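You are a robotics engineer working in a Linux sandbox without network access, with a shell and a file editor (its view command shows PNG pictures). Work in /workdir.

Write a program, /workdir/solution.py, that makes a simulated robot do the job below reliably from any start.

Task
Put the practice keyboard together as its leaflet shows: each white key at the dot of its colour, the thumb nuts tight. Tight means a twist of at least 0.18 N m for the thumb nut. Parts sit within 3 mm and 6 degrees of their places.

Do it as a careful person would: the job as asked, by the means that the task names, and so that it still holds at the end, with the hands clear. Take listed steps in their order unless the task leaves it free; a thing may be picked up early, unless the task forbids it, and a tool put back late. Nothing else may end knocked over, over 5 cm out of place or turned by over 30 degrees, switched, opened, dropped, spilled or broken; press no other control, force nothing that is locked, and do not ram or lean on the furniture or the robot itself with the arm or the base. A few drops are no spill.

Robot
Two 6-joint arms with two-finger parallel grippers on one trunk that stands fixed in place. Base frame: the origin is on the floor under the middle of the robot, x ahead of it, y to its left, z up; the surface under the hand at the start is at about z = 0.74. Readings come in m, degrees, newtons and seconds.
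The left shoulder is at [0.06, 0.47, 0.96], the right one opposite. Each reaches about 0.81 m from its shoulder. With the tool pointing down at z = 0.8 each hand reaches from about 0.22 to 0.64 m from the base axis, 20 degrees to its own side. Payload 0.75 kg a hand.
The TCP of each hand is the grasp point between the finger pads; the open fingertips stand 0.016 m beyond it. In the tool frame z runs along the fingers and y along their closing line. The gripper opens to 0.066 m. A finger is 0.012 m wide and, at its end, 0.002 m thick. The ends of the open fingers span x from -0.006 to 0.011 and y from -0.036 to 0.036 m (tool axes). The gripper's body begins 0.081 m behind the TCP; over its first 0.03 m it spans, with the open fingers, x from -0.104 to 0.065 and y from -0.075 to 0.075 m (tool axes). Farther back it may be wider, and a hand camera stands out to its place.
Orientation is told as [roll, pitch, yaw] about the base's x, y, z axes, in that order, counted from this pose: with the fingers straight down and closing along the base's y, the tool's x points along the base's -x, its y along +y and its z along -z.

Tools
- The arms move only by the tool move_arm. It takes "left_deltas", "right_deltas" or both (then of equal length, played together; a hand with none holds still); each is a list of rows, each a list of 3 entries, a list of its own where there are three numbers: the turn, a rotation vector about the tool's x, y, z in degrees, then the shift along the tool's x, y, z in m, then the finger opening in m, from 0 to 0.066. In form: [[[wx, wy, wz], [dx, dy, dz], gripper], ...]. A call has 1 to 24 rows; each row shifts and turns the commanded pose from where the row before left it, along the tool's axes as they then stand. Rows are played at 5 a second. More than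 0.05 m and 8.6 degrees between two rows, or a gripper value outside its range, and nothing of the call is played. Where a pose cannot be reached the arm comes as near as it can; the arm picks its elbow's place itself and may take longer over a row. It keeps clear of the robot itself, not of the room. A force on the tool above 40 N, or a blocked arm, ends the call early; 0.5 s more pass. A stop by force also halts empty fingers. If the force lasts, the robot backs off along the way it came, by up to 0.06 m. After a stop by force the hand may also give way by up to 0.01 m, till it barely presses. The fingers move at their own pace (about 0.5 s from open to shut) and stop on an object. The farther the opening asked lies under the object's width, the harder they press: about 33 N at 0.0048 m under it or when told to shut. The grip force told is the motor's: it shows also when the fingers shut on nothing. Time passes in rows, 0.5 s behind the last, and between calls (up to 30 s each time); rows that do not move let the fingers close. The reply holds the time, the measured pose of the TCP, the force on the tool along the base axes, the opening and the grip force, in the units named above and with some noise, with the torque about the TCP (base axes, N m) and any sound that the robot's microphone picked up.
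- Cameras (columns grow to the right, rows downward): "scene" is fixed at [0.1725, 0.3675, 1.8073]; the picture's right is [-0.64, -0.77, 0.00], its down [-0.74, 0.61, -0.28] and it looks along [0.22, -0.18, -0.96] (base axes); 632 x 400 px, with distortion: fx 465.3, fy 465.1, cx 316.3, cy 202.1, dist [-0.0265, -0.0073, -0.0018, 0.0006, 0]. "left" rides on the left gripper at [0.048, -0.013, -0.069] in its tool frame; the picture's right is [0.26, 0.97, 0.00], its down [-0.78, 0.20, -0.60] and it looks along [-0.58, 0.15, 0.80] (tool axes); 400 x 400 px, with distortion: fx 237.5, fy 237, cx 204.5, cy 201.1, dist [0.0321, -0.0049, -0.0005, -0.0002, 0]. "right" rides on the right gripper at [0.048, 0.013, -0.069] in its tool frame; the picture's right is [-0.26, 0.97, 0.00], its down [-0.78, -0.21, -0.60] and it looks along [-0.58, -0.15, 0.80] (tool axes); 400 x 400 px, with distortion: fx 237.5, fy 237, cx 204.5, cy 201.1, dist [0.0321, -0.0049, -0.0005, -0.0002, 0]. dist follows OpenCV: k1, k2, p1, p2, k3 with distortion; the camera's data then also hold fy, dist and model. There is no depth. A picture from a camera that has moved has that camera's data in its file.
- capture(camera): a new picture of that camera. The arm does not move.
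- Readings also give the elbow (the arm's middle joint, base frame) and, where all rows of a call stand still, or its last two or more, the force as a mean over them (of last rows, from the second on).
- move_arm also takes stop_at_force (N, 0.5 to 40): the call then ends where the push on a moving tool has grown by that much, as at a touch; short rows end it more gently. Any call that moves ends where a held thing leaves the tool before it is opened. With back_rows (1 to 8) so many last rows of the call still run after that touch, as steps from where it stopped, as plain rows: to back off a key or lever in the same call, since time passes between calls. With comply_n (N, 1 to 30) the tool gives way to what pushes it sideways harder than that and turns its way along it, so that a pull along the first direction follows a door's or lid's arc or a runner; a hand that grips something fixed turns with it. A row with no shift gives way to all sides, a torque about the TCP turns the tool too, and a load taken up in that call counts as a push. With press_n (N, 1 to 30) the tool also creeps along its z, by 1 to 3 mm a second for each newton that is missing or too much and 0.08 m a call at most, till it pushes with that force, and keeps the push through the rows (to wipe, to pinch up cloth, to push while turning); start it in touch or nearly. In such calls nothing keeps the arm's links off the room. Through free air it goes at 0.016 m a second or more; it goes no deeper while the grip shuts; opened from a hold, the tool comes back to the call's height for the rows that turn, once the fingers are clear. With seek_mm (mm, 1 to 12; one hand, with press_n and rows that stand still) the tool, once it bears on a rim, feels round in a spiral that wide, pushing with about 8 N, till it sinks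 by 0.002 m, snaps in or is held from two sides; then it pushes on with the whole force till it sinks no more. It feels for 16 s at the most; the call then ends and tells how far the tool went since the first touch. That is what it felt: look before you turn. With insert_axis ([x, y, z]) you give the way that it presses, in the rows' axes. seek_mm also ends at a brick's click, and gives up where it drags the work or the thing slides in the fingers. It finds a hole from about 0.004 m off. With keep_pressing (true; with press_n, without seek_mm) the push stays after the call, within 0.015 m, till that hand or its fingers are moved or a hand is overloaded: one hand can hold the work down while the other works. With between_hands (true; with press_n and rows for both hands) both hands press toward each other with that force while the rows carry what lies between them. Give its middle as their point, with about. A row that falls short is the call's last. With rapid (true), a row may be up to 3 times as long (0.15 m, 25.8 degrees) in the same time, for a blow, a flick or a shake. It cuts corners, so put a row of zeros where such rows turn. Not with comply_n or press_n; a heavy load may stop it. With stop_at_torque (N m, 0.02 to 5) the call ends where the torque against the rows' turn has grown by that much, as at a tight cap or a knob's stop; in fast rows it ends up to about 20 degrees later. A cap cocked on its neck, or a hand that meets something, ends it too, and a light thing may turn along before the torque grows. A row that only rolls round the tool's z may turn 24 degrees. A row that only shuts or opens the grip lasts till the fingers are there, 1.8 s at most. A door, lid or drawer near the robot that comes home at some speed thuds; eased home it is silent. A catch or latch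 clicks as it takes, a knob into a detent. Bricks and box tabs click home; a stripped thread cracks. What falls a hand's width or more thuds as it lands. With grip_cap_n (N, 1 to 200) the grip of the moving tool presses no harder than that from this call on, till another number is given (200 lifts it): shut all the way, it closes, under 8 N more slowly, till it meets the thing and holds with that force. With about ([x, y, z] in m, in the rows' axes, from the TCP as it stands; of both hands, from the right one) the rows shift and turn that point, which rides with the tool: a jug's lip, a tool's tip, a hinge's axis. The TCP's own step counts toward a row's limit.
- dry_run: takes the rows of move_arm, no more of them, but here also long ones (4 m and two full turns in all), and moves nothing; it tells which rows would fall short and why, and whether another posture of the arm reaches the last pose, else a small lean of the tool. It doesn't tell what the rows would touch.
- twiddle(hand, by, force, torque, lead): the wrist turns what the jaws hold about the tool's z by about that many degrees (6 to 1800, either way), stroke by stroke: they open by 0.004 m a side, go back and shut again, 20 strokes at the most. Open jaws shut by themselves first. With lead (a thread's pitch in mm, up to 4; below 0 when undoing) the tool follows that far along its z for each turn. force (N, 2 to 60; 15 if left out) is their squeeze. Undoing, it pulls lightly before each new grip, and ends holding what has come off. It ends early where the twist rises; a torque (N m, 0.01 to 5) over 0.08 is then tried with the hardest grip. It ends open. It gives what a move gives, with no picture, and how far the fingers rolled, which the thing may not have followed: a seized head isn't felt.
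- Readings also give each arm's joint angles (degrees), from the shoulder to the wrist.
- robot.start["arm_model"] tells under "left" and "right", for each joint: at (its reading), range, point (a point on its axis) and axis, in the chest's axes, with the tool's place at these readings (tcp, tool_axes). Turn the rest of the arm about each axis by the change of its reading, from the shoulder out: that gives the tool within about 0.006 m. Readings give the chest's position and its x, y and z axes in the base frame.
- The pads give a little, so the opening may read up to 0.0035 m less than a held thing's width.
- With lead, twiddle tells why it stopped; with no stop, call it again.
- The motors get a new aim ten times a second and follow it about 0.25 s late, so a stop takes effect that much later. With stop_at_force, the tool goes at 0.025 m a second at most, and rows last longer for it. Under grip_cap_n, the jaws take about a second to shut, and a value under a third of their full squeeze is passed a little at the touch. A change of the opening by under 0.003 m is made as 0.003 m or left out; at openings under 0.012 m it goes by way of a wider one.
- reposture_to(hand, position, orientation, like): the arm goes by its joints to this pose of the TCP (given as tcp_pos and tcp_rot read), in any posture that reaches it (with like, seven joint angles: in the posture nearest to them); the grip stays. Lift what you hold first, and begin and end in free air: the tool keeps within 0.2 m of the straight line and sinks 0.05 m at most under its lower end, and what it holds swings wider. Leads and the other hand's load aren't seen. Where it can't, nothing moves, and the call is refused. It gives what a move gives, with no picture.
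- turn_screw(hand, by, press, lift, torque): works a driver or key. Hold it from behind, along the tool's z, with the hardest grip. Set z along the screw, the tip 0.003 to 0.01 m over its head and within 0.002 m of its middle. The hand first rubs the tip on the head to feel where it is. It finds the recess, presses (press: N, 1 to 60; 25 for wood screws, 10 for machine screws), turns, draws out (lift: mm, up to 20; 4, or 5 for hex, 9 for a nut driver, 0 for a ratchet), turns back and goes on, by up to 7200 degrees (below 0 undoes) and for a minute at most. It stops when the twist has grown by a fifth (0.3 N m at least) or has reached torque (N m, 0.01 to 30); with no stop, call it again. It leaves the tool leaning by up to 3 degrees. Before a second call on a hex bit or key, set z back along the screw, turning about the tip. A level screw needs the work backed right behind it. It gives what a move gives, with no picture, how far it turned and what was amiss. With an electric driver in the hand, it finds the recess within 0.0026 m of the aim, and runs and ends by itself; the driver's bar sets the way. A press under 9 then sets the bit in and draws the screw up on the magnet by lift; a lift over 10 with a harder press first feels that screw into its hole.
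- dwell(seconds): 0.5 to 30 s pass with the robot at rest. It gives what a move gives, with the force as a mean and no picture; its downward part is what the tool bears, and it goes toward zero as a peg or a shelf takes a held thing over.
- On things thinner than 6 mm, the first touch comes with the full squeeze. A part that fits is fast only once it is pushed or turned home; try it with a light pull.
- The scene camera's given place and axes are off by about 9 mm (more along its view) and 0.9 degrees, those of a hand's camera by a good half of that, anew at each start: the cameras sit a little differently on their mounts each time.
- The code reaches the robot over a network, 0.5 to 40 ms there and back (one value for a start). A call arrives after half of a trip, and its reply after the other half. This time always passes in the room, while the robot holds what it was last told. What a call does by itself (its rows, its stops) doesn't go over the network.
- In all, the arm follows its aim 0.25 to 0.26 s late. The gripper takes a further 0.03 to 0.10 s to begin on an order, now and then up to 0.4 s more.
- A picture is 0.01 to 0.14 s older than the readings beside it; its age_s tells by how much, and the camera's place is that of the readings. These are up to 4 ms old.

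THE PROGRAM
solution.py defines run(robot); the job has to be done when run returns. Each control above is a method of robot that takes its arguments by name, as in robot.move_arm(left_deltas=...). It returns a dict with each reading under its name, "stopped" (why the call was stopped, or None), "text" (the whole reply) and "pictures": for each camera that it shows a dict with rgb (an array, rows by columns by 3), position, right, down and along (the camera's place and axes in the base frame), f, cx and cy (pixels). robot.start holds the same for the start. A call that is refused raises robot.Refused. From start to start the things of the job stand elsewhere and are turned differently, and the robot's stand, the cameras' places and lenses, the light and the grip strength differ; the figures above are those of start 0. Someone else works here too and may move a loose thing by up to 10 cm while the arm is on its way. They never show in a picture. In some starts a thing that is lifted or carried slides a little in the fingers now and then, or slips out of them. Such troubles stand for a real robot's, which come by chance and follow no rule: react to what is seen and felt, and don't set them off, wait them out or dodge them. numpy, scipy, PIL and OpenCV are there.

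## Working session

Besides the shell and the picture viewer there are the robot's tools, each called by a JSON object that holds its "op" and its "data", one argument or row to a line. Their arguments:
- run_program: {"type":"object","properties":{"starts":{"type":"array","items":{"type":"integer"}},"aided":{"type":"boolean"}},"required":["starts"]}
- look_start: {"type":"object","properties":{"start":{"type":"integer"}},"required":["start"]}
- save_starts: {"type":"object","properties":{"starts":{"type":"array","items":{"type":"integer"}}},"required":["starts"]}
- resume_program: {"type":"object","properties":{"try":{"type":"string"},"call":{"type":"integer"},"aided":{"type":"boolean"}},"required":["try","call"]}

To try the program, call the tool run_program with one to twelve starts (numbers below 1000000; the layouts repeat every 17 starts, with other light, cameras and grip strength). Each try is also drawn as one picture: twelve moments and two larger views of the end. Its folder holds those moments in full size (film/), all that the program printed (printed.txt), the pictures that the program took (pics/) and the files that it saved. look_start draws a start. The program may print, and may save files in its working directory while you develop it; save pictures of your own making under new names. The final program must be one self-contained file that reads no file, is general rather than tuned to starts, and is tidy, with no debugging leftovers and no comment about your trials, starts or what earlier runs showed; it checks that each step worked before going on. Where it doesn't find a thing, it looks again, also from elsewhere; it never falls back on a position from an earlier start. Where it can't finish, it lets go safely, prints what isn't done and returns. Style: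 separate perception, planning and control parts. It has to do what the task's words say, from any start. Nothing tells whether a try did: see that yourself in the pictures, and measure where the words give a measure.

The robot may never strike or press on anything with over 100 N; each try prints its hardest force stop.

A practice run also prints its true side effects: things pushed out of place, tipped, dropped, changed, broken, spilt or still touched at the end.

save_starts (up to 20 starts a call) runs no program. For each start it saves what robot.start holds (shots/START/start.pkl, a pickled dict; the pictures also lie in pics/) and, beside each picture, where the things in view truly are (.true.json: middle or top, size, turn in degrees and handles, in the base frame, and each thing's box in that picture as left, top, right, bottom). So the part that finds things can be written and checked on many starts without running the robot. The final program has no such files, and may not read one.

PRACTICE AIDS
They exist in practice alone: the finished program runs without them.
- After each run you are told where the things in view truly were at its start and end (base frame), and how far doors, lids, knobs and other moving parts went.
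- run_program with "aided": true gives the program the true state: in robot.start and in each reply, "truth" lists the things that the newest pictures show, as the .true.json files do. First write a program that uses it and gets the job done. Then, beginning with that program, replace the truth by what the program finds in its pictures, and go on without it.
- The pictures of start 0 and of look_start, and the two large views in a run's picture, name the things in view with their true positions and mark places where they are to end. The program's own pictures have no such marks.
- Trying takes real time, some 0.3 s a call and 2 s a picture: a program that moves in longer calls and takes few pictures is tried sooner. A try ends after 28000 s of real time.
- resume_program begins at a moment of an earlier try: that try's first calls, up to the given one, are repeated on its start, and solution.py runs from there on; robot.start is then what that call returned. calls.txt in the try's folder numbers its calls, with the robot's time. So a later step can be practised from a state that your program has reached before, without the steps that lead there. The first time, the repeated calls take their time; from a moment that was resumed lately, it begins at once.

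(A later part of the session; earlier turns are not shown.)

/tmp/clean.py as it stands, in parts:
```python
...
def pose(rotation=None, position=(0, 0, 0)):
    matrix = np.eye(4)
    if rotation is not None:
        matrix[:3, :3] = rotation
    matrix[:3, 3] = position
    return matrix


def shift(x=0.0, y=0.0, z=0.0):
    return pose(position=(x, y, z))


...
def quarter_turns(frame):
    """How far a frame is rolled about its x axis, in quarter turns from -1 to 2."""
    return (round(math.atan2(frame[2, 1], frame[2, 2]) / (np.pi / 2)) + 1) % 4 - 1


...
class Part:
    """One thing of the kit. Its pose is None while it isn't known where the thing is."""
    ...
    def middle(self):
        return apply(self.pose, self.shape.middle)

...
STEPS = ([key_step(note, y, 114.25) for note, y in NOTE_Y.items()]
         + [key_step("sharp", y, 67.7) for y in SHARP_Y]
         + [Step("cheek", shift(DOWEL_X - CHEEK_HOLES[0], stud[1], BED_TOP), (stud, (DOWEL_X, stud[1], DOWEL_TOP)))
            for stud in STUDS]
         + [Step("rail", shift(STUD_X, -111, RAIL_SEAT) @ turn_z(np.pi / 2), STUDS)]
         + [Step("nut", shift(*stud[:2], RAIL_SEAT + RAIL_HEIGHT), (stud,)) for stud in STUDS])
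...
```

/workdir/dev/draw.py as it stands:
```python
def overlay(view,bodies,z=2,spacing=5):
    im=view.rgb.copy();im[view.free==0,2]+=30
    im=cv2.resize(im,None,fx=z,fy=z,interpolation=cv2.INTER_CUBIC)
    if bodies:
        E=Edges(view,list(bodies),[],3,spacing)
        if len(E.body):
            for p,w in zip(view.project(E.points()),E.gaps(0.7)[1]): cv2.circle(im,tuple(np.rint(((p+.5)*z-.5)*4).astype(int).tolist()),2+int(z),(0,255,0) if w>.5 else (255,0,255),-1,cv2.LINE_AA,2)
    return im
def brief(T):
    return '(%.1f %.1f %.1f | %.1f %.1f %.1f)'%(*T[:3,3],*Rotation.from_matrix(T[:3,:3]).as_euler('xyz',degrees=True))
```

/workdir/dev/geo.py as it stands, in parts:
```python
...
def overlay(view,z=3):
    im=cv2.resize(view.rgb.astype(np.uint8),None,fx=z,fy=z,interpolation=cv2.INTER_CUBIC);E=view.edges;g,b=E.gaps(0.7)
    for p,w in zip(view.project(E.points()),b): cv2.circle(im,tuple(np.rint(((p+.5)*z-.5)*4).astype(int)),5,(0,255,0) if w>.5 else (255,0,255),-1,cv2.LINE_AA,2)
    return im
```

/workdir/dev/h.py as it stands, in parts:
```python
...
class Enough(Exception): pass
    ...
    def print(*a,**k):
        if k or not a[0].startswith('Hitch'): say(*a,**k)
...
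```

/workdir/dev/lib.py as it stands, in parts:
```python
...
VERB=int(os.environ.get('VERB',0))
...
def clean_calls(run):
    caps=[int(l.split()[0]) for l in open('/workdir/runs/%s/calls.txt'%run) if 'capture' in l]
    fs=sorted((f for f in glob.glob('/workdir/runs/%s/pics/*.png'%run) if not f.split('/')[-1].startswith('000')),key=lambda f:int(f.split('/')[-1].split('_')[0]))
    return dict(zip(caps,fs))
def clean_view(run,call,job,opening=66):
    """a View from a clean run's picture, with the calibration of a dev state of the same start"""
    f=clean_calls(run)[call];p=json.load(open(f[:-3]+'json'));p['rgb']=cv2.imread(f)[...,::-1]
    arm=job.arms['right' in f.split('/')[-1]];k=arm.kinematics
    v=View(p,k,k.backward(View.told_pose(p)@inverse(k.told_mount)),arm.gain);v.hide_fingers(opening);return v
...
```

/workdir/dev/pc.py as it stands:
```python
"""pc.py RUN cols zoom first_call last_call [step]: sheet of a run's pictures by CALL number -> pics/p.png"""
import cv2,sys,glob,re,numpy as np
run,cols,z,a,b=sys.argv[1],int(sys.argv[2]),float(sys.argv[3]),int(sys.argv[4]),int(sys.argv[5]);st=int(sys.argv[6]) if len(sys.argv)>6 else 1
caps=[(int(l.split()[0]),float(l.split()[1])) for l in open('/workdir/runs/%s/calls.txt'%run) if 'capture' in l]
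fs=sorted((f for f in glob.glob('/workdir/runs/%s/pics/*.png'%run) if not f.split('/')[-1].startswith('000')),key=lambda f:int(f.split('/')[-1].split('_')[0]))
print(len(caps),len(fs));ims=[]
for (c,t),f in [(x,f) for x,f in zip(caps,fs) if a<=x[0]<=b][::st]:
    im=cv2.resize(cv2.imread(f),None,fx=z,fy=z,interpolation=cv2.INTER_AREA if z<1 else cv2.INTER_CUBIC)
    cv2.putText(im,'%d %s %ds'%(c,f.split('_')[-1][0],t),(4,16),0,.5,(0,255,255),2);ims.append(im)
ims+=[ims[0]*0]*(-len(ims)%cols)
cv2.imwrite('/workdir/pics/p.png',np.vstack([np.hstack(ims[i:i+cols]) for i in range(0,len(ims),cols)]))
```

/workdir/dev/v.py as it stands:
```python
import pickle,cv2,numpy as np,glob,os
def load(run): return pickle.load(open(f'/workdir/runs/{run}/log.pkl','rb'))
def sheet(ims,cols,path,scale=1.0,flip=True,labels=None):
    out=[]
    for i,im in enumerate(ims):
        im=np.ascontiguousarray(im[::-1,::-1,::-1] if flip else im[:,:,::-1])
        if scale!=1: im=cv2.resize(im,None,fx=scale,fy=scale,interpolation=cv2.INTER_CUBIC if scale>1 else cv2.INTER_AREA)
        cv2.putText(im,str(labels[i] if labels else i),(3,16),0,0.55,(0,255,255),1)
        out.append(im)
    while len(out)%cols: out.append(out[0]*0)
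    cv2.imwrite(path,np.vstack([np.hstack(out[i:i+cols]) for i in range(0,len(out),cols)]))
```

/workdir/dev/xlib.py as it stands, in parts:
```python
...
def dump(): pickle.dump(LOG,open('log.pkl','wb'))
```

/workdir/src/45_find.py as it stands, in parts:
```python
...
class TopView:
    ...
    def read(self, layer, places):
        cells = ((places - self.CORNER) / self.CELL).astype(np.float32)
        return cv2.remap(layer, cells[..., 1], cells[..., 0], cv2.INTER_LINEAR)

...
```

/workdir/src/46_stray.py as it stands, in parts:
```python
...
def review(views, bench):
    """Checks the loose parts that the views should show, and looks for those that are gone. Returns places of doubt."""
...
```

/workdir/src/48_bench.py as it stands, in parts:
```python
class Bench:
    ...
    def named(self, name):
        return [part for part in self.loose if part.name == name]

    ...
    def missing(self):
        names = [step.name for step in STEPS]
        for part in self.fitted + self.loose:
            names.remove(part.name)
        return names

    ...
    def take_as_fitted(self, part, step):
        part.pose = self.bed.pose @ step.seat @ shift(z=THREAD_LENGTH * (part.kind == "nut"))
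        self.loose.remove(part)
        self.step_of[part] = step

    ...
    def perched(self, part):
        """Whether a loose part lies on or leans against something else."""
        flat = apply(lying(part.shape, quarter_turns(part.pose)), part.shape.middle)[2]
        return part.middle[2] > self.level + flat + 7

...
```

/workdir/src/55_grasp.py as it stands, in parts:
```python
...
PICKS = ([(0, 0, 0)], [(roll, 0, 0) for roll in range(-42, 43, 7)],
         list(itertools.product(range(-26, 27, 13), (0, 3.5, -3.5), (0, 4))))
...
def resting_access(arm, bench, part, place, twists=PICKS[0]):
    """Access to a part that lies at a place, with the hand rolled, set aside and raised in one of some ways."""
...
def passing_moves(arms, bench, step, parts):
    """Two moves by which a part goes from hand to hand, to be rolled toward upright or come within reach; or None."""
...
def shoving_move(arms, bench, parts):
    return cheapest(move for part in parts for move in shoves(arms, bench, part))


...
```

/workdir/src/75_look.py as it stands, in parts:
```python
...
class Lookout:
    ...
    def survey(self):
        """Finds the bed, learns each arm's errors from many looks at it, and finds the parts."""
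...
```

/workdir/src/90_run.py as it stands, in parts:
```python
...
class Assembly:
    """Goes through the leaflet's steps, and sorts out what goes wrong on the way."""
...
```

View /workdir/pics/p.png

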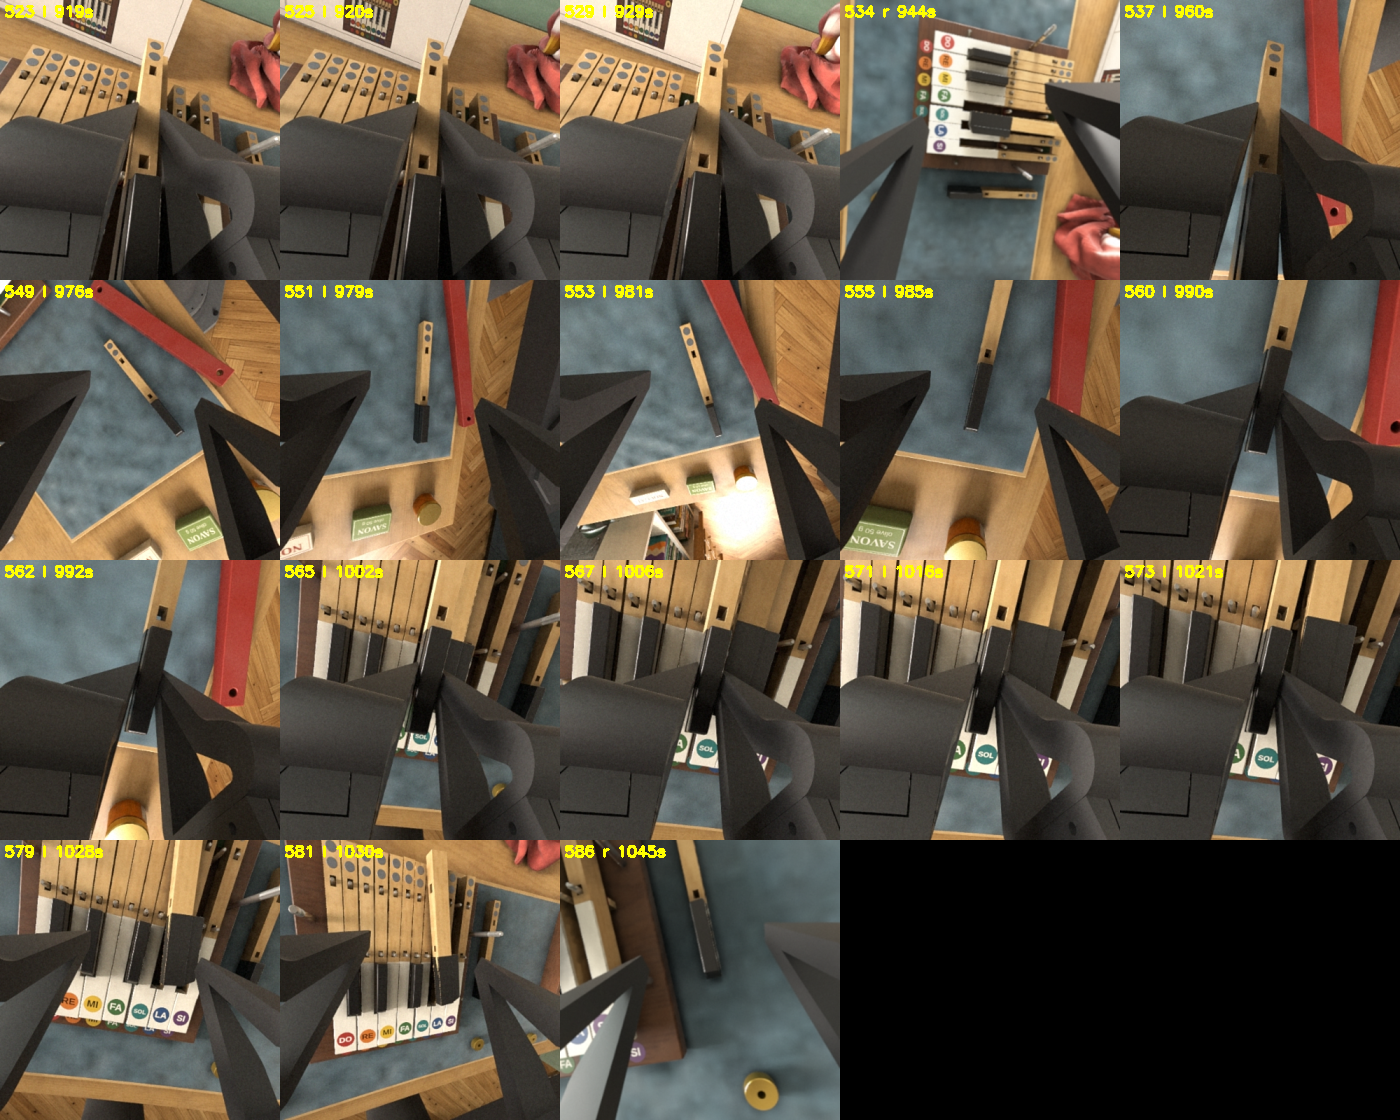

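```bash
cd /workdir && cat src/55_grasp.py
```

```text
# ======================================================================
# Planning: grasps, and which hand takes a part where
# ======================================================================

# The tool's pose in the part's frame, the width between the pads, and what speaks against it in the air and at a seat.
Grasp = collections.namedtuple("Grasp", "tool width strain awkwardness")
# What speaks against each of some grasps for one arm, and at which of a part's like poses it is best made.
Access = collections.namedtuple("Access", "arm options costs places askew", defaults=[False])
# One arm takes a part, seen as lying at `start`, and brings it to `goal`, which is its seat if `final`.
Move = collections.namedtuple("Move", "cost arm part grasp start goal final")
# One arm turns a nut on its stud clockwise, from a first angle to a last.
Stroke = collections.namedtuple("Stroke", "cost arm grasp first last")
LEANS, NUT_LEANS = (-30, -15, 0, 12, 24, 35), (0, 10, 18, 26, 35, 43, -18, -30, -42)
# Ways (roll, aside, up) to come at a lying part: square, rolled, and also off its middle where there is little room.
PICKS = ([(0, 0, 0)], [(roll, 0, 0) for roll in range(-42, 43, 7)],
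         list(itertools.product(range(-26, 27, 13), (0, 3.5, -3.5), (0, 4))))
# For each kind of long part: the places along it where it may be held, its width there and the fingertips' height.
HOLDS = {"key": ((68, 84, 136, 148, 193), 13, 8), "sharp": ((15, 36, 99, 145), 12.5, 9),
         "cheek": ((70, 88, 108, 130, 140, 161), 24.8, 25), "rail": ((30, 55, 75, 111, 147, 167, 192), 23.8, 4)}
MEETING_POINT = (400, 0, 930)


def tool_at(x, tip, lean, turn):
    """The tool with its fingertips' lowest corner at height `tip`, its wrist leaning by `lean` degrees toward -x."""
    tip += 5 * abs(math.sin(lean * DEG))
    return shift(x, 0, tip) @ turn_y(-lean * DEG) @ turn_z(turn) @ FINGERS_DOWN @ shift(-PAD_MIDDLE, 0, -FINGER[0, 0])


def nut_grasps():
    return [Grasp(shift(z=9.5) @ turn_y(-lean * DEG) @ turn_z(np.pi) @ FINGERS_DOWN @ shift(-PAD_MIDDLE, 0, -9),
                  26, 0.0, abs(lean) / 20 + (lean < 0)) for lean in NUT_LEANS]


def upright_grasps(name):
    """Those are cheap that lie near the part's middle and let the camera see a hole."""
    shape = SHAPES[name]
    holes = ((shape.low + shape.high) / 2)[shape.material == MATERIAL["hole"], 0]
    places, width, tip = HOLDS[Part(name).kind]
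    found = []
    for x, lean, side in itertools.product(places, LEANS, (1, -1)):
        ahead = side * (holes[name == "cheek":] - x) * math.cos(lean * DEG)
        awkwardness = 3 * (not ((ahead > 12) & (ahead < 44)).any()) + (side * lean - 20) ** 2 / 2500
        # A cheek that is pushed down far from its stud cocks on it.
        awkwardness += (name == "cheek") * max(0.0, abs(x - holes[1]) - 16) / 3
        found.append(Grasp(tool_at(x, tip, lean, np.pi * (side > 0)), width,
                           ((x - shape.middle[0]) / 60) ** 2, awkwardness))
    return found


def toppled_grasps(name, quarters):
    shape = SHAPES[name]
    rest, body = lying(shape, quarters), shape.high[0] - shape.low[0]
    width = body[2] if quarters % 2 else 13 if name in NOTES else body[1]
    tip = apply(rest, (0, 0, body[2] / 2))[2] - 3.5
    return [Grasp(inverse(rest) @ tool_at(shape.middle[0] + x, tip, lean, turn),
                  width, ((x - 12) / 40) ** 2 + abs(lean) / 40, 0.0)
            for x, lean, turn in itertools.product((-15, 10, 35, 60), (-25, 0, 25), (0, np.pi))]


@functools.lru_cache(maxsize=None)
def grasps(name, quarters=0):
    """The ways to hold a part from above, when it is rolled about its length by so many quarter turns."""
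    if name == "nut":
        return nut_grasps()
    return toppled_grasps(name, quarters) if quarters else upright_grasps(name)


def symmetries(name):
    """The turns that leave a part as it was."""
    if name == "nut":
        return [turn_z(angle * DEG) for angle in range(0, 360, 15)]
    return [np.eye(4)] + [end_for_end(SHAPES[name])] * (name == "rail")


def stretch(kinematics, tool, rise):
    """What speaks against a tool pose near the end of an arm's reach; infinite where it can't work there."""
    joints = kinematics.joints(tool, 2.5)
    if joints is None or kinematics.joints(backed_off(tool, rise), 0.5) is None:
        return np.inf
    # The robot keeps the hand off its trunk by its own readings.
    if tool[0, 3] < 380 and TRUNK.gaps(apply(kinematics.forward(joints), hand_points(44)[0])).min() < 12:
        return np.inf
    span = np.linalg.norm(wrist_of(tool) - kinematics.shoulder)
    return (max(0.0, span - 540) / 22) ** 2 + span / 1000


def access(arm, options, places, things=(), floor=None, gap=3, rise=45.0):
    """An arm's access to a part, given its like poses with a penalty for each, and the things around it."""
    costs = np.zeros((len(places), len(options)))
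    for (row, (place, penalty)), (column, grasp) in itertools.product(enumerate(places), enumerate(options)):
        cost = penalty + arm.mishaps[id(grasp)] / 2 + stretch(arm.kinematics, place @ grasp.tool, rise)
        if cost < np.inf:
            clear = hand_room(place @ grasp.tool, grasp.width + 2 * gap, things, floor)
            cost += np.inf if clear < -0.5 else max(0.0, 3 - clear) / 3
        costs[row, column] = cost
    return Access(arm, options, costs.min(0), [places[row][0] for row in costs.argmin(0)])


def resting_access(arm, bench, part, place, twists=PICKS[0]):
    """Access to a part that lies at a place, with the hand rolled, set aside and raised in one of some ways."""
    middle, quarters = shift(*part.shape.middle), quarter_turns(place)
    side_up = middle @ turn_x(-quarters * np.pi / 2)
    places = [(place @ turn @ side_up @ turn_x(roll * DEG) @ shift(0, aside, up) @ inverse(side_up),
               abs(roll) / 10 + (abs(aside) + up) / 2)
              for turn in symmetries(part.name)[:1 if quarters else None] for roll, aside, up in twists]
    askew = twists is not PICKS[0]
    found = access(arm, grasps(part.name, quarters), places, bench.apart_from(part), bench.floor, 3 + askew)
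    return found._replace(askew=askew)


def least_cost(start):
    return (start.costs + [grasp.strain for grasp in start.options]).min()


def picking_accesses(arms, bench, parts):
    """The arms' accesses to those of some loose parts that they can take, askew only if need be; the easiest first."""
    for twists in PICKS[:1 if parts and parts[0].kind == "nut" else None]:
        found = [(part, resting_access(arm, bench, part, part.pose, twists)) for part in parts for arm in arms]
        found = [(part, start) for part, start in found if start.costs.min() < np.inf]
        if found:
            return sorted(found, key=lambda entry: least_cost(entry[1]))
    return []


def seat_access(arm, bench, step):
    """Fingers have to stay above the white keys, so a part may have to be let go a little over its seat."""
    drop = {"cheek": 5.5, "rail": 0.0, "nut": THREAD_LENGTH}.get(step.name, 11.5)
    rise = step.pins[0][2] - step.seat[2, 3] - drop + 15
    places = [(bench.bed.pose @ shift(z=drop) @ step.seat @ turn, 0) for turn in symmetries(step.name)]
    things = [thing for thing in bench.things if thing.name != step.name or thing in bench.fitted]
    return access(arm, grasps(step.name, 0), places, things, None, 2, rise)


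def best_move(part, start, goal, final=False):
    """The cheapest grasp that suits two accesses of one arm."""
    costs = start.costs + goal.costs + [grasp.strain + final * grasp.awkwardness for grasp in start.options]
    best = costs.argmin()
    return Move(costs[best], start.arm, part, start.options[best], start.places[best], goal.places[best], final)


def cheapest(options):
    return min((option for option in options if option.cost < np.inf), key=lambda option: option.cost, default=None)


def free_places(bench, part, arms):
    """Yields poses on the mat at which a part would lie clear of everything else, first those near all these arms."""
    along = unit(bench.mat[1] - bench.mat[0])
    grid = box_skin([*zip(bench.mat.min(0), bench.mat.max(0)), (bench.level, bench.level)], 10)
    distance = np.max([np.linalg.norm((grid - arm.kinematics.shoulder)[:, :2], axis=1) for arm in arms], 0)
    grid, distance = grid[distance < 750], distance[distance < 750]
    middle = part.shape.middle * (1, 1, 0)
    outline = box_skin([*part.shape.bounds.T[:2], (4, 4)], 14) - middle
    options = []
    for angle in math.atan2(along[1], along[0]) + np.arange(1 if part.kind == "nut" else 8) * np.pi / 4:
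        points = grid[:, None] + apply(turn_z(angle), outline)
        clear = bench.inside_mat(points).min(1) + (4 if part.upright else -12)
        for thing in bench.apart_from(part):
            beyond = np.abs(apply(inverse(thing.pose), points) - thing.shape.middle) - thing.shape.size / 2
            clear = np.minimum(clear, np.linalg.norm(np.maximum(beyond, 0), axis=2).min(1))
        costs = np.maximum(distance, 500) / 30 - np.minimum(clear, 30) / 8
        options += [(costs[k], shift(*grid[k]) @ turn_z(angle)) for k in np.flatnonzero(clear > 11)]
    frames = np.array([frame for _, frame in sorted(options, key=lambda option: option[0])])
    for _ in range(120):
        if len(frames):
            yield frames[0] @ shift(*-middle)
            frames = frames[np.abs((frames - frames[0])[:, :2] * (99, 99, 0, 1)).max((1, 2)) > 25]


def best_of_first(moves, count):
    return cheapest(itertools.islice((move for move in moves if move.cost < np.inf), count))


def setting_down(bench, part, start):
    """The move that lays a part down at any free place; None if there is none."""
    rest = lying(part.shape, quarter_turns(FINGERS_DOWN @ inverse(start.options[0].tool)))
    goals = (access(start.arm, start.options, [(place @ turn @ rest, 0) for turn in symmetries(part.name)],
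                    bench.apart_from(part), bench.floor)
             for place in free_places(bench, part, [start.arm]))
    return best_of_first((best_move(part, start, goal) for goal in goals), 4)


def unloading_move(arm, bench):
    """The move that gets rid of what a hand holds: to a free place, or else back to where it came from."""
    taken = arm.errand
    move = setting_down(bench, arm.held, Access(arm, [taken.grasp], np.zeros(1), [taken.start]))
    return move or taken._replace(goal=taken.start)


def relays(bench, part, start, seats):
    """Yields moves that lay a part down where an arm can take it on to its seat. A nut may stand on the rail."""
    ledges = [thing.pose @ shift(x, 0, RAIL_HEIGHT)
              for thing in bench.fitted if thing.kind == "rail" for x in (90, 132)]
    for place in itertools.chain(ledges, free_places(bench, part, [seat.arm for seat in seats])):
        rests = {seat.arm: resting_access(seat.arm, bench, part, place) for seat in seats}
        move = best_move(part, start, rests[start.arm])
        onward = min(best_move(part, rests[seat.arm], seat, True).cost for seat in seats)
        yield move._replace(cost=move.cost + onward + 1 + (place[2, 3] - bench.level) / 40)


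def fitting_move(arms, bench, step, parts):
    """The move that brings one of some parts to the step's seat, or else to a place from which one can; or None."""
    seats = [seat_access(arm, bench, step) for arm in arms]
    starts = picking_accesses(arms, bench, [part for part in parts if part.upright])
    moves = [best_move(part, start, seats[arms.index(start.arm)], True) for part, start in starts if not start.askew]
    if starts and all(move.cost > 5 for move in moves) and min(seat.costs.min() for seat in seats) < np.inf:
        moves += filter(None, [best_of_first(relays(bench, *starts[0], seats), 8)])
    return cheapest(moves)


def hands_apart(one, other):
    """The least distance between two hands that hold one part, with their fingers a little open."""
    points = [apply(grasp.tool, hand_points(round(grasp.width + 20))[0]) for grasp in (one, other)]
    return KDTree(points[0]).query(points[1])[0].min()


def offers(part, start):
    """Moves that hold a part out to the other hand, the best first. A toppled one is rolled half way on."""
    now, side, moves = quarter_turns(part.pose), np.sign(start.arm.kinematics.shoulder[1]), []
    for facing in [np.pi * (now * side < 0)] if now else [np.pi / 2, -np.pi / 2]:
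        roll = turn_x((now - np.sign(now) / 2) * np.pi / 2)
        meeting = shift(*MEETING_POINT) @ turn_z(facing) @ roll @ shift(*-part.shape.middle)
        costs = start.costs + access(start.arm, start.options, [(meeting, 0)]).costs
        moves += [Move(cost + grasp.strain - side * wrist_of(meeting @ grasp.tool)[1] / 40,
                       start.arm, part, grasp, place, meeting, False)
                  for cost, grasp, place in zip(costs, start.options, start.places) if cost < np.inf]
    return sorted(moves, key=lambda move: move.cost)


def passing_moves(arms, bench, step, parts):
    """Two moves by which a part goes from hand to hand, to be rolled toward upright or come within reach; or None."""
    seat_cost = {arm: seat_access(arm, bench, step).costs.min() for arm in arms}
    for part, start in picking_accesses(arms, bench, parts):
        taker, now = arms[start.arm is arms[0]], quarter_turns(part.pose)
        side = np.sign(taker.kinematics.shoulder[1])
        for offer in offers(part, start)[:4] if now or seat_cost[taker] < seat_cost[start.arm] else ():
            options = [grasp for grasp in grasps(part.name, now - int(np.sign(now)))
                       if side * wrist_of(offer.goal @ grasp.tool)[1] > 110 and hands_apart(offer.grasp, grasp) > 24]
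            onward = options and setting_down(bench, part, access(taker, options, [(offer.goal, 0)]))
            if onward:
                return offer, onward
    return None


def tumbles(arm, bench, nut):
    """Yields moves that take an overturned nut, best by its rim, and set it down nearer to upright."""
    axis, others, knurl = nut.pose[:3, 2], bench.apart_from(nut), (0, 0, 8.7)
    bearings = math.atan2(axis[1], axis[0]) + np.arange(0, 360, 15) * DEG
    places = [place @ turn_z(angle * DEG) for place in itertools.islice(free_places(bench, nut, [arm]), 0, 12, 3)
              for angle in range(0, 360, 45)]
    for lean in NUT_LEANS:
        tools = [shift(*apply(nut.pose, knurl)) @ turn_z(bearing) @ tool_at(0, -3.8, lean, np.pi)
                 for bearing in bearings]
        options = [Grasp(inverse(nut.pose) @ tool, 26, 8 * abs(tool[:3, 1] @ axis), 0.0) for tool in tools]
        start = access(arm, options, [(nut.pose, 0)], others, bench.floor)
        costs = start.costs + [grasp.strain for grasp in options]
        for index in np.argsort(costs)[:2] if costs.min() < np.inf else ():
            held = [Part("nut", tool_at(0, 0, new_lean, np.pi) @ inverse(options[index].tool))
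                    for new_lean in NUT_LEANS]
            goals = [(place @ shift(*-part.middle[:2], 0.5 - part.lowest) @ part.pose,
                      math.acos(0.999 * part.pose[2, 2]) / (6 * DEG))
                     for place in places for part in sorted(held, key=lambda part: -part.pose[2, 2])[:3]]
            only = start._replace(options=[options[index]], costs=start.costs[[index]])
            yield best_move(nut, only, access(arm, only.options, goals, others, bench.floor))


def clearing_move(arms, bench, wanted, within):
    """The move that takes away the nearest other loose part within a distance of some wanted ones; or None."""
    gaps = {part: room(apply(part.pose, part.shape.edge_point[::8]), wanted)
            for part in bench.loose if part.name != wanted[0].name}
    for other in sorted((part for part in gaps if gaps[part] < within), key=gaps.get):
        moves = [setting_down(bench, part, start) for part, start in picking_accesses(arms, bench, [other])]
        if any(moves):
            return cheapest(filter(None, moves))
    return None


def pushes(part):
    """Yields ways to push a part: a level frame at the spot that is pushed, and the poses that it goes through."""
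    length = part.shape.size[0]
    for angle, most in itertools.product(np.arange(0, 360, 30 if part.kind == "nut" else 180) * DEG, (1, 0.65)):
        facing, shares = turn_z(heading(part.pose) + angle), np.linspace(0, most, 4)
        along = (facing if part.kind == "nut" else part.pose @ turn_z(angle))[:3, 0]
        end, pivot = part.middle - length / 2 * along, shift(*part.middle + 0.4 * length * along)
        yield shift(*end) @ facing, [shift(*45 * share * facing[:3, 0]) @ part.pose for share in shares]
        for side in (1, -1) * (part.kind != "nut"):
            yield (shift(*end + 18 * along) @ facing @ turn_z(side * np.pi / 2) @ shift(-12),
                   [pivot @ turn_z(-side * share * 65 / length) @ inverse(pivot) @ part.pose for share in shares])


def shoves(arms, bench, part):
    """Yields moves that push a part with the shut fingers; those are cheap that leave it where it is easily taken."""
    others = bench.apart_from(part)
    for spot, stages in pushes(part):
        pushed = Part(part.name, stages[-1])
        off_the_mat = bench.inside_mat(pushed.middle) < min(10, bench.inside_mat(part.middle))
        if off_the_mat or buried(pushed, others) > buried(part, others):
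            continue
        options = [Grasp(inverse(part.pose) @ spot @ turn_x(roll * DEG) @ tool_at(-14, -4, lean, turn),
                         0, abs(roll) / 20 + (lean < 0), 0.0)
                   for roll, lean, turn in itertools.product((0, 16, -16), (-34, -24, -12, 0, 14, 32), (0, np.pi))]
        moves = []
        for arm in arms:
            first, *later = [access(arm, options, [(stage, 0)], others, bench.floor, 0) for stage in stages]
            moves.append(best_move(part, first, later[-1]._replace(costs=sum(stage.costs for stage in later))))
        if move := cheapest(moves):
            ease = min(resting_access(arm, bench, part, pushed.pose, PICKS[1][::2]).costs.min() for arm in arms)
            yield move._replace(cost=move.cost + 2 * min(ease, 8) - unit(part.middle - bench.bed.middle) @ spot[:3, 0])


def shoving_move(arms, bench, parts):
    return cheapest(move for part in parts for move in shoves(arms, bench, part))


def next_moves(arms, bench, step):
    """What to do next for a step: one move and None, or two moves with a change of hands between them.

    What lies on the step's seat or on top of other things is taken first.
    """
    parts, seated = bench.named(step.name), Part(step.name, bench.bed.pose @ step.seat)
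    move = clearing_move(arms, bench, [seated], 3)
    for choice in filter(None, ([part for part in parts if bench.perched(part)], parts)):
        if not move:
            move = fitting_move(arms, bench, step, choice)
            if step.name == "nut":
                move = move or cheapest(move for nut in choice if not nut.upright
                                        for arm in arms for move in tumbles(arm, bench, nut))
            elif (not move or move.cost > 12) and (passing := passing_moves(arms, bench, step, choice)):
                return passing
    return move or clearing_move(arms, bench, [seated] + parts, 16), None


def strokes(arm, bench, step, grasp):
    """Yields the strokes of up to half a turn that an arm can give a nut on its stud with one grasp."""
    things, run = [thing for thing in bench.things if thing.kind != "nut"], []
    for angle in np.arange(552, 0, -8) * DEG:
        tool = bench.bed.pose @ step.seat @ turn_z(angle) @ grasp.tool
        joints, cost = arm.kinematics.joints(tool), stretch(arm.kinematics, tool, 28)
        if cost == np.inf or hand_room(tool, grasp.width + 14, things) < 0 or joints[4] < 22 * DEG:
            run = []
            continue
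        run = (run[-23:] if run and np.abs(joints - run[-1][1]).max() < 20 * DEG else []) + [(angle, joints, cost)]
        for first in range(len(run) - 5):
            angles, postures, costs = map(np.array, zip(*run[first:]))
            straightness = max(0.0, 34 - postures[:, 2].min() / DEG) / 4
            cost = 60 / len(angles) + costs.mean() / 2 + straightness + grasp.awkwardness + arm.mishaps[id(grasp)] / 4
            yield Stroke(cost, arm, grasp, angles[0], angle)


def best_stroke(arms, bench, step):
    return cheapest(stroke for arm in arms for grasp in grasps("nut", 0) for stroke in strokes(arm, bench, step, grasp))
```

{"op": "save_starts", "data": {
  "starts": [761,767]
}}

```text
shots/761: start.pkl, pics/000_scene.true.json, pics/000_right.true.json, pics/000_left.true.json
shots/767: start.pkl, pics/000_scene.true.json, pics/000_right.true.json, pics/000_left.true.json
```

```bash
cd /workdir && cat >> dev/lib.py <<'E'
def offline_survey(run):
    """repeats a clean run's survey on its pictures; needs shots/START/start.pkl"""
    s=int(run.split('start')[-1]);cache='/tmp/os_%s.pkl'%run
    class R: start=pickle.load(open('/workdir/shots/%d/start.pkl'%s,'rb'));Refused=KeyError
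    job=Assembly(R);b=job.bench
    if os.path.exists(cache):
        A,bed,b.mat,loose=pickle.load(open(cache,'rb'));b.bed=Part('bed',bed);b.loose=[Part(*p) for p in loose]
        for a,(e,g) in zip(job.arms,A): a.kinematics.errors=e;a.gain=g
        return job
    calls=iter(sorted(clean_calls(run)));job.lookout.send=lambda arm,joints: setattr(arm,'joints',joints)
    for a in job.arms: a.picture=lambda: clean_view(run,next(calls),job)
    job.lookout.survey()
    pickle.dump(([(a.kinematics.errors,a.gain) for a in job.arms],b.bed.pose,b.mat,[(p.name,p.pose) for p in b.loose]),open(cache,'wb'))
    return job
def fit_first(job,count):
    b=job.bench
    for step in STEPS[:count]: b.take_as_fitted(b.named(step.name)[0],step)
E
cat > /tmp/t8.py <<'E'
exec(open('/workdir/dev/lib.py').read())
job=offline_survey('053_start761');print([(p.name,p.middle.round().tolist()) for p in job.bench.things])
E
time python3 /tmp/t8.py; python3 dev/pc.py 053_start761 6 0.55 455 535
```

```text
[('bed', [486.0, 70.0, 794.0]), ('si', [491.0, 312.0, 760.0]), ('sol', [490.0, 354.0, 760.0]), ('do', [489.0, 398.0, 760.0]), ('re', [492.0, 268.0, 760.0]), ('la', [488.0, 441.0, 760.0]), ('fa', [493.0, 226.0, 760.0]), ('mi', [487.0, 483.0, 760.0]), ('sharp', [514.0, -160.0, 766.0]), ('sharp', [514.0, -199.0, 766.0]), ('sharp', [512.0, -82.0, 766.0]), ('sharp', [515.0, -238.0, 766.0]), ('sharp', [517.0, -110.0, 766.0]), ('cheek', [504.0, -339.0, 769.0]), ('cheek', [503.0, -286.0, 769.0]), ('rail', [279.0, 333.0, 759.0]), ('nut', [312.0, -278.0, 758.0]), ('nut', [330.0, -102.0, 758.0])]
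442 442
real	0m41.101s
user	0m37.311s
sys	0m1.329s
```

View /workdir/pics/p.png

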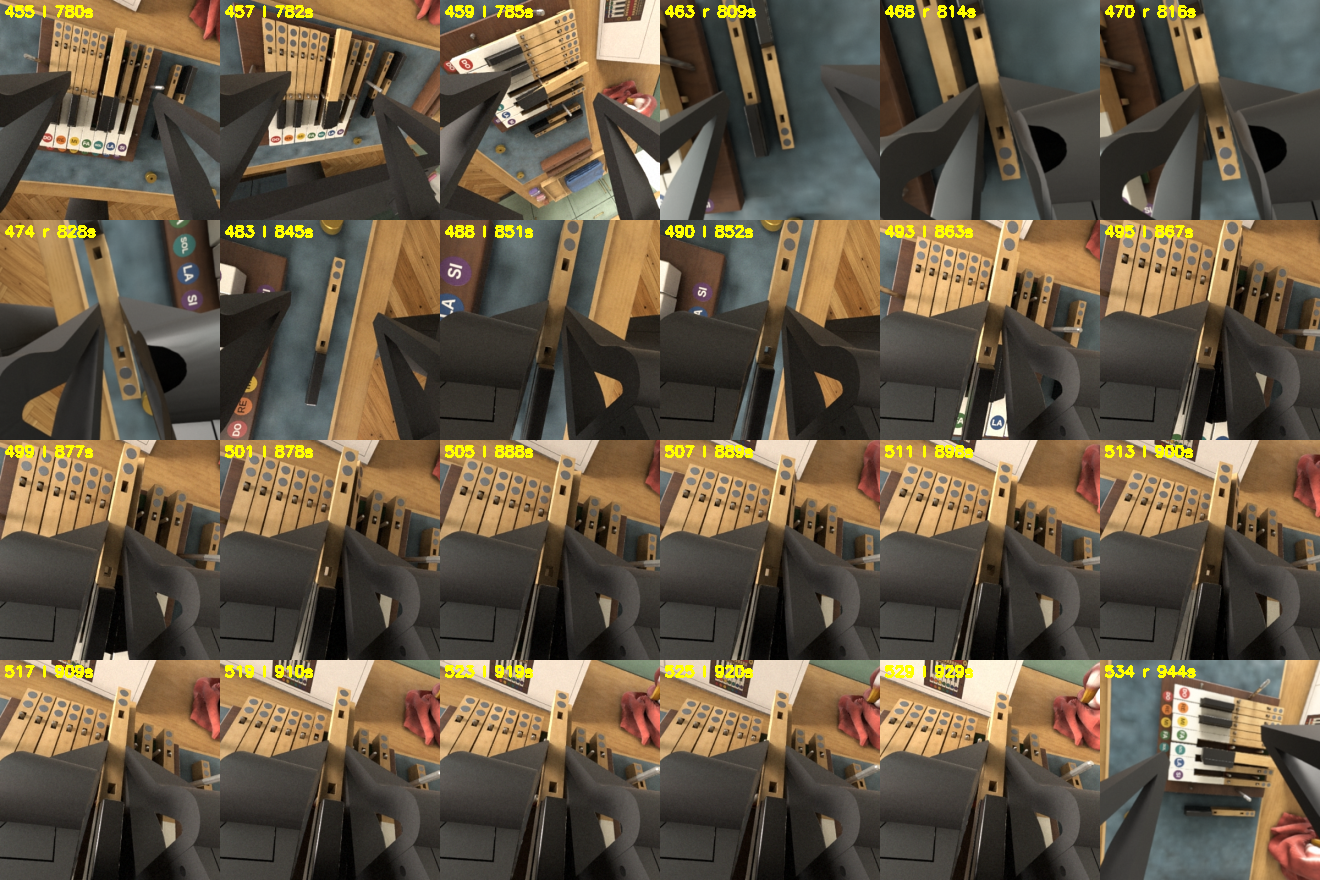

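```bash
cd /workdir && cat > /tmp/t8.py <<'E'
import os; os.environ['VERB']='0'
exec(open('/workdir/dev/lib.py').read())
RUN='053_start761'
def setup(nsharp=2):
    job=offline_survey(RUN);b=job.bench;fit_first(job,7)
    sh=sorted(b.named('sharp'),key=lambda p:p.middle[1])
    for p,st in zip(sh,STEPS[7:7+nsharp]): b.take_as_fitted(p,st)
    b.loose.remove(sh[nsharp])
    return job
if __name__=='__main__':
    job=setup();b=job.bench;VERB=1
    vs=[clean_view(RUN,c,job) for c in (455,457,459)]
    h=review(vs,b);print(b.missing(),[(p.name,brief(p.pose@shift(*p.shape.middle)),b.perched(p)) for p in b.named('sharp')])
    cv2.imwrite('/workdir/pics/p2.png',np.hstack([overlay(v,[p for p in b.named('sharp') if b.perched(p)],1.5) for v in vs])[...,::-1])
    st=[p for p in b.named('sharp') if b.perched(p)]
    if st:
        p=st[0];print('quarters',quarter_turns(p.pose),p.upright)
        for tw in PICKS:
            for a in job.arms: r=resting_access(a,b,p,p.pose,tw);print(a.side,len(tw),r.costs.round(1))
        t=time.time();print(passing_moves(job.arms,b,STEPS[9],st) is not None,time.time()-t)
        t=time.time();m=shoving_move(job.arms,b,st);print(m and (m.cost,m.arm.side,brief(m.start),brief(m.goal)),time.time()-t)
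E
python3 /tmp/t8.py | grep -v "^find" | cut -c1-250; python3 dev/pc.py 053_start761 6 0.55 430 460
```

```text
review sharp 0.63
stray 0.57 sharp (528.4 46.4 809.8 | 87.9 5.2 1.3)
[] [('sharp', '(511.9 -80.3 765.7 | -0.3 -0.1 1.2)', np.False_), ('sharp', '(517.5 -108.6 765.7 | 0.5 -0.0 -177.7)', np.False_), ('sharp', '(528.4 46.4 809.8 | 87.9 5.2 1.3)', np.True_)]
quarters 1 False
left 1 [inf inf inf inf 2.6 2.1 inf inf inf inf 4.3 3.6 inf inf inf inf 7.9 7.  inf inf inf inf inf inf]
right 1 [inf inf inf inf inf inf inf inf inf inf inf inf inf inf inf inf inf inf inf inf inf inf inf inf]
left 13 [inf inf inf inf 2.7 2.1 inf inf 7.8 6.9 2.1 2.  inf inf inf inf 4.3 3.9 inf inf inf inf 4.5 3.8]
right 13 [ inf  inf  inf  inf  inf 10.   inf  inf  inf  inf  6.2  5.9  inf  inf  inf  inf  inf  inf  inf  inf  inf  inf  inf  inf]
left 30 [ inf  inf 12.1 10.9  2.7  2.1  inf  inf  8.4  7.4  2.1  1.9  inf  inf  inf  inf  4.4  3.9  inf  inf  inf  inf  4.3  3.8]
right 30 [ inf  inf  inf  inf  9.9  9.2  inf  inf  inf  inf  inf 11.5  inf  inf  inf  inf  inf  inf  inf  inf  inf  inf  inf  inf]
False 0.1570568084716797
(np.float64(4.645509182000341), 'left', '(446.6 58.8 816.6 | 87.9 5.2 1.3)', '(462.3 114.8 816.6 | 87.9 5.2 -21.5)') 3.181769371032715
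442 442
```

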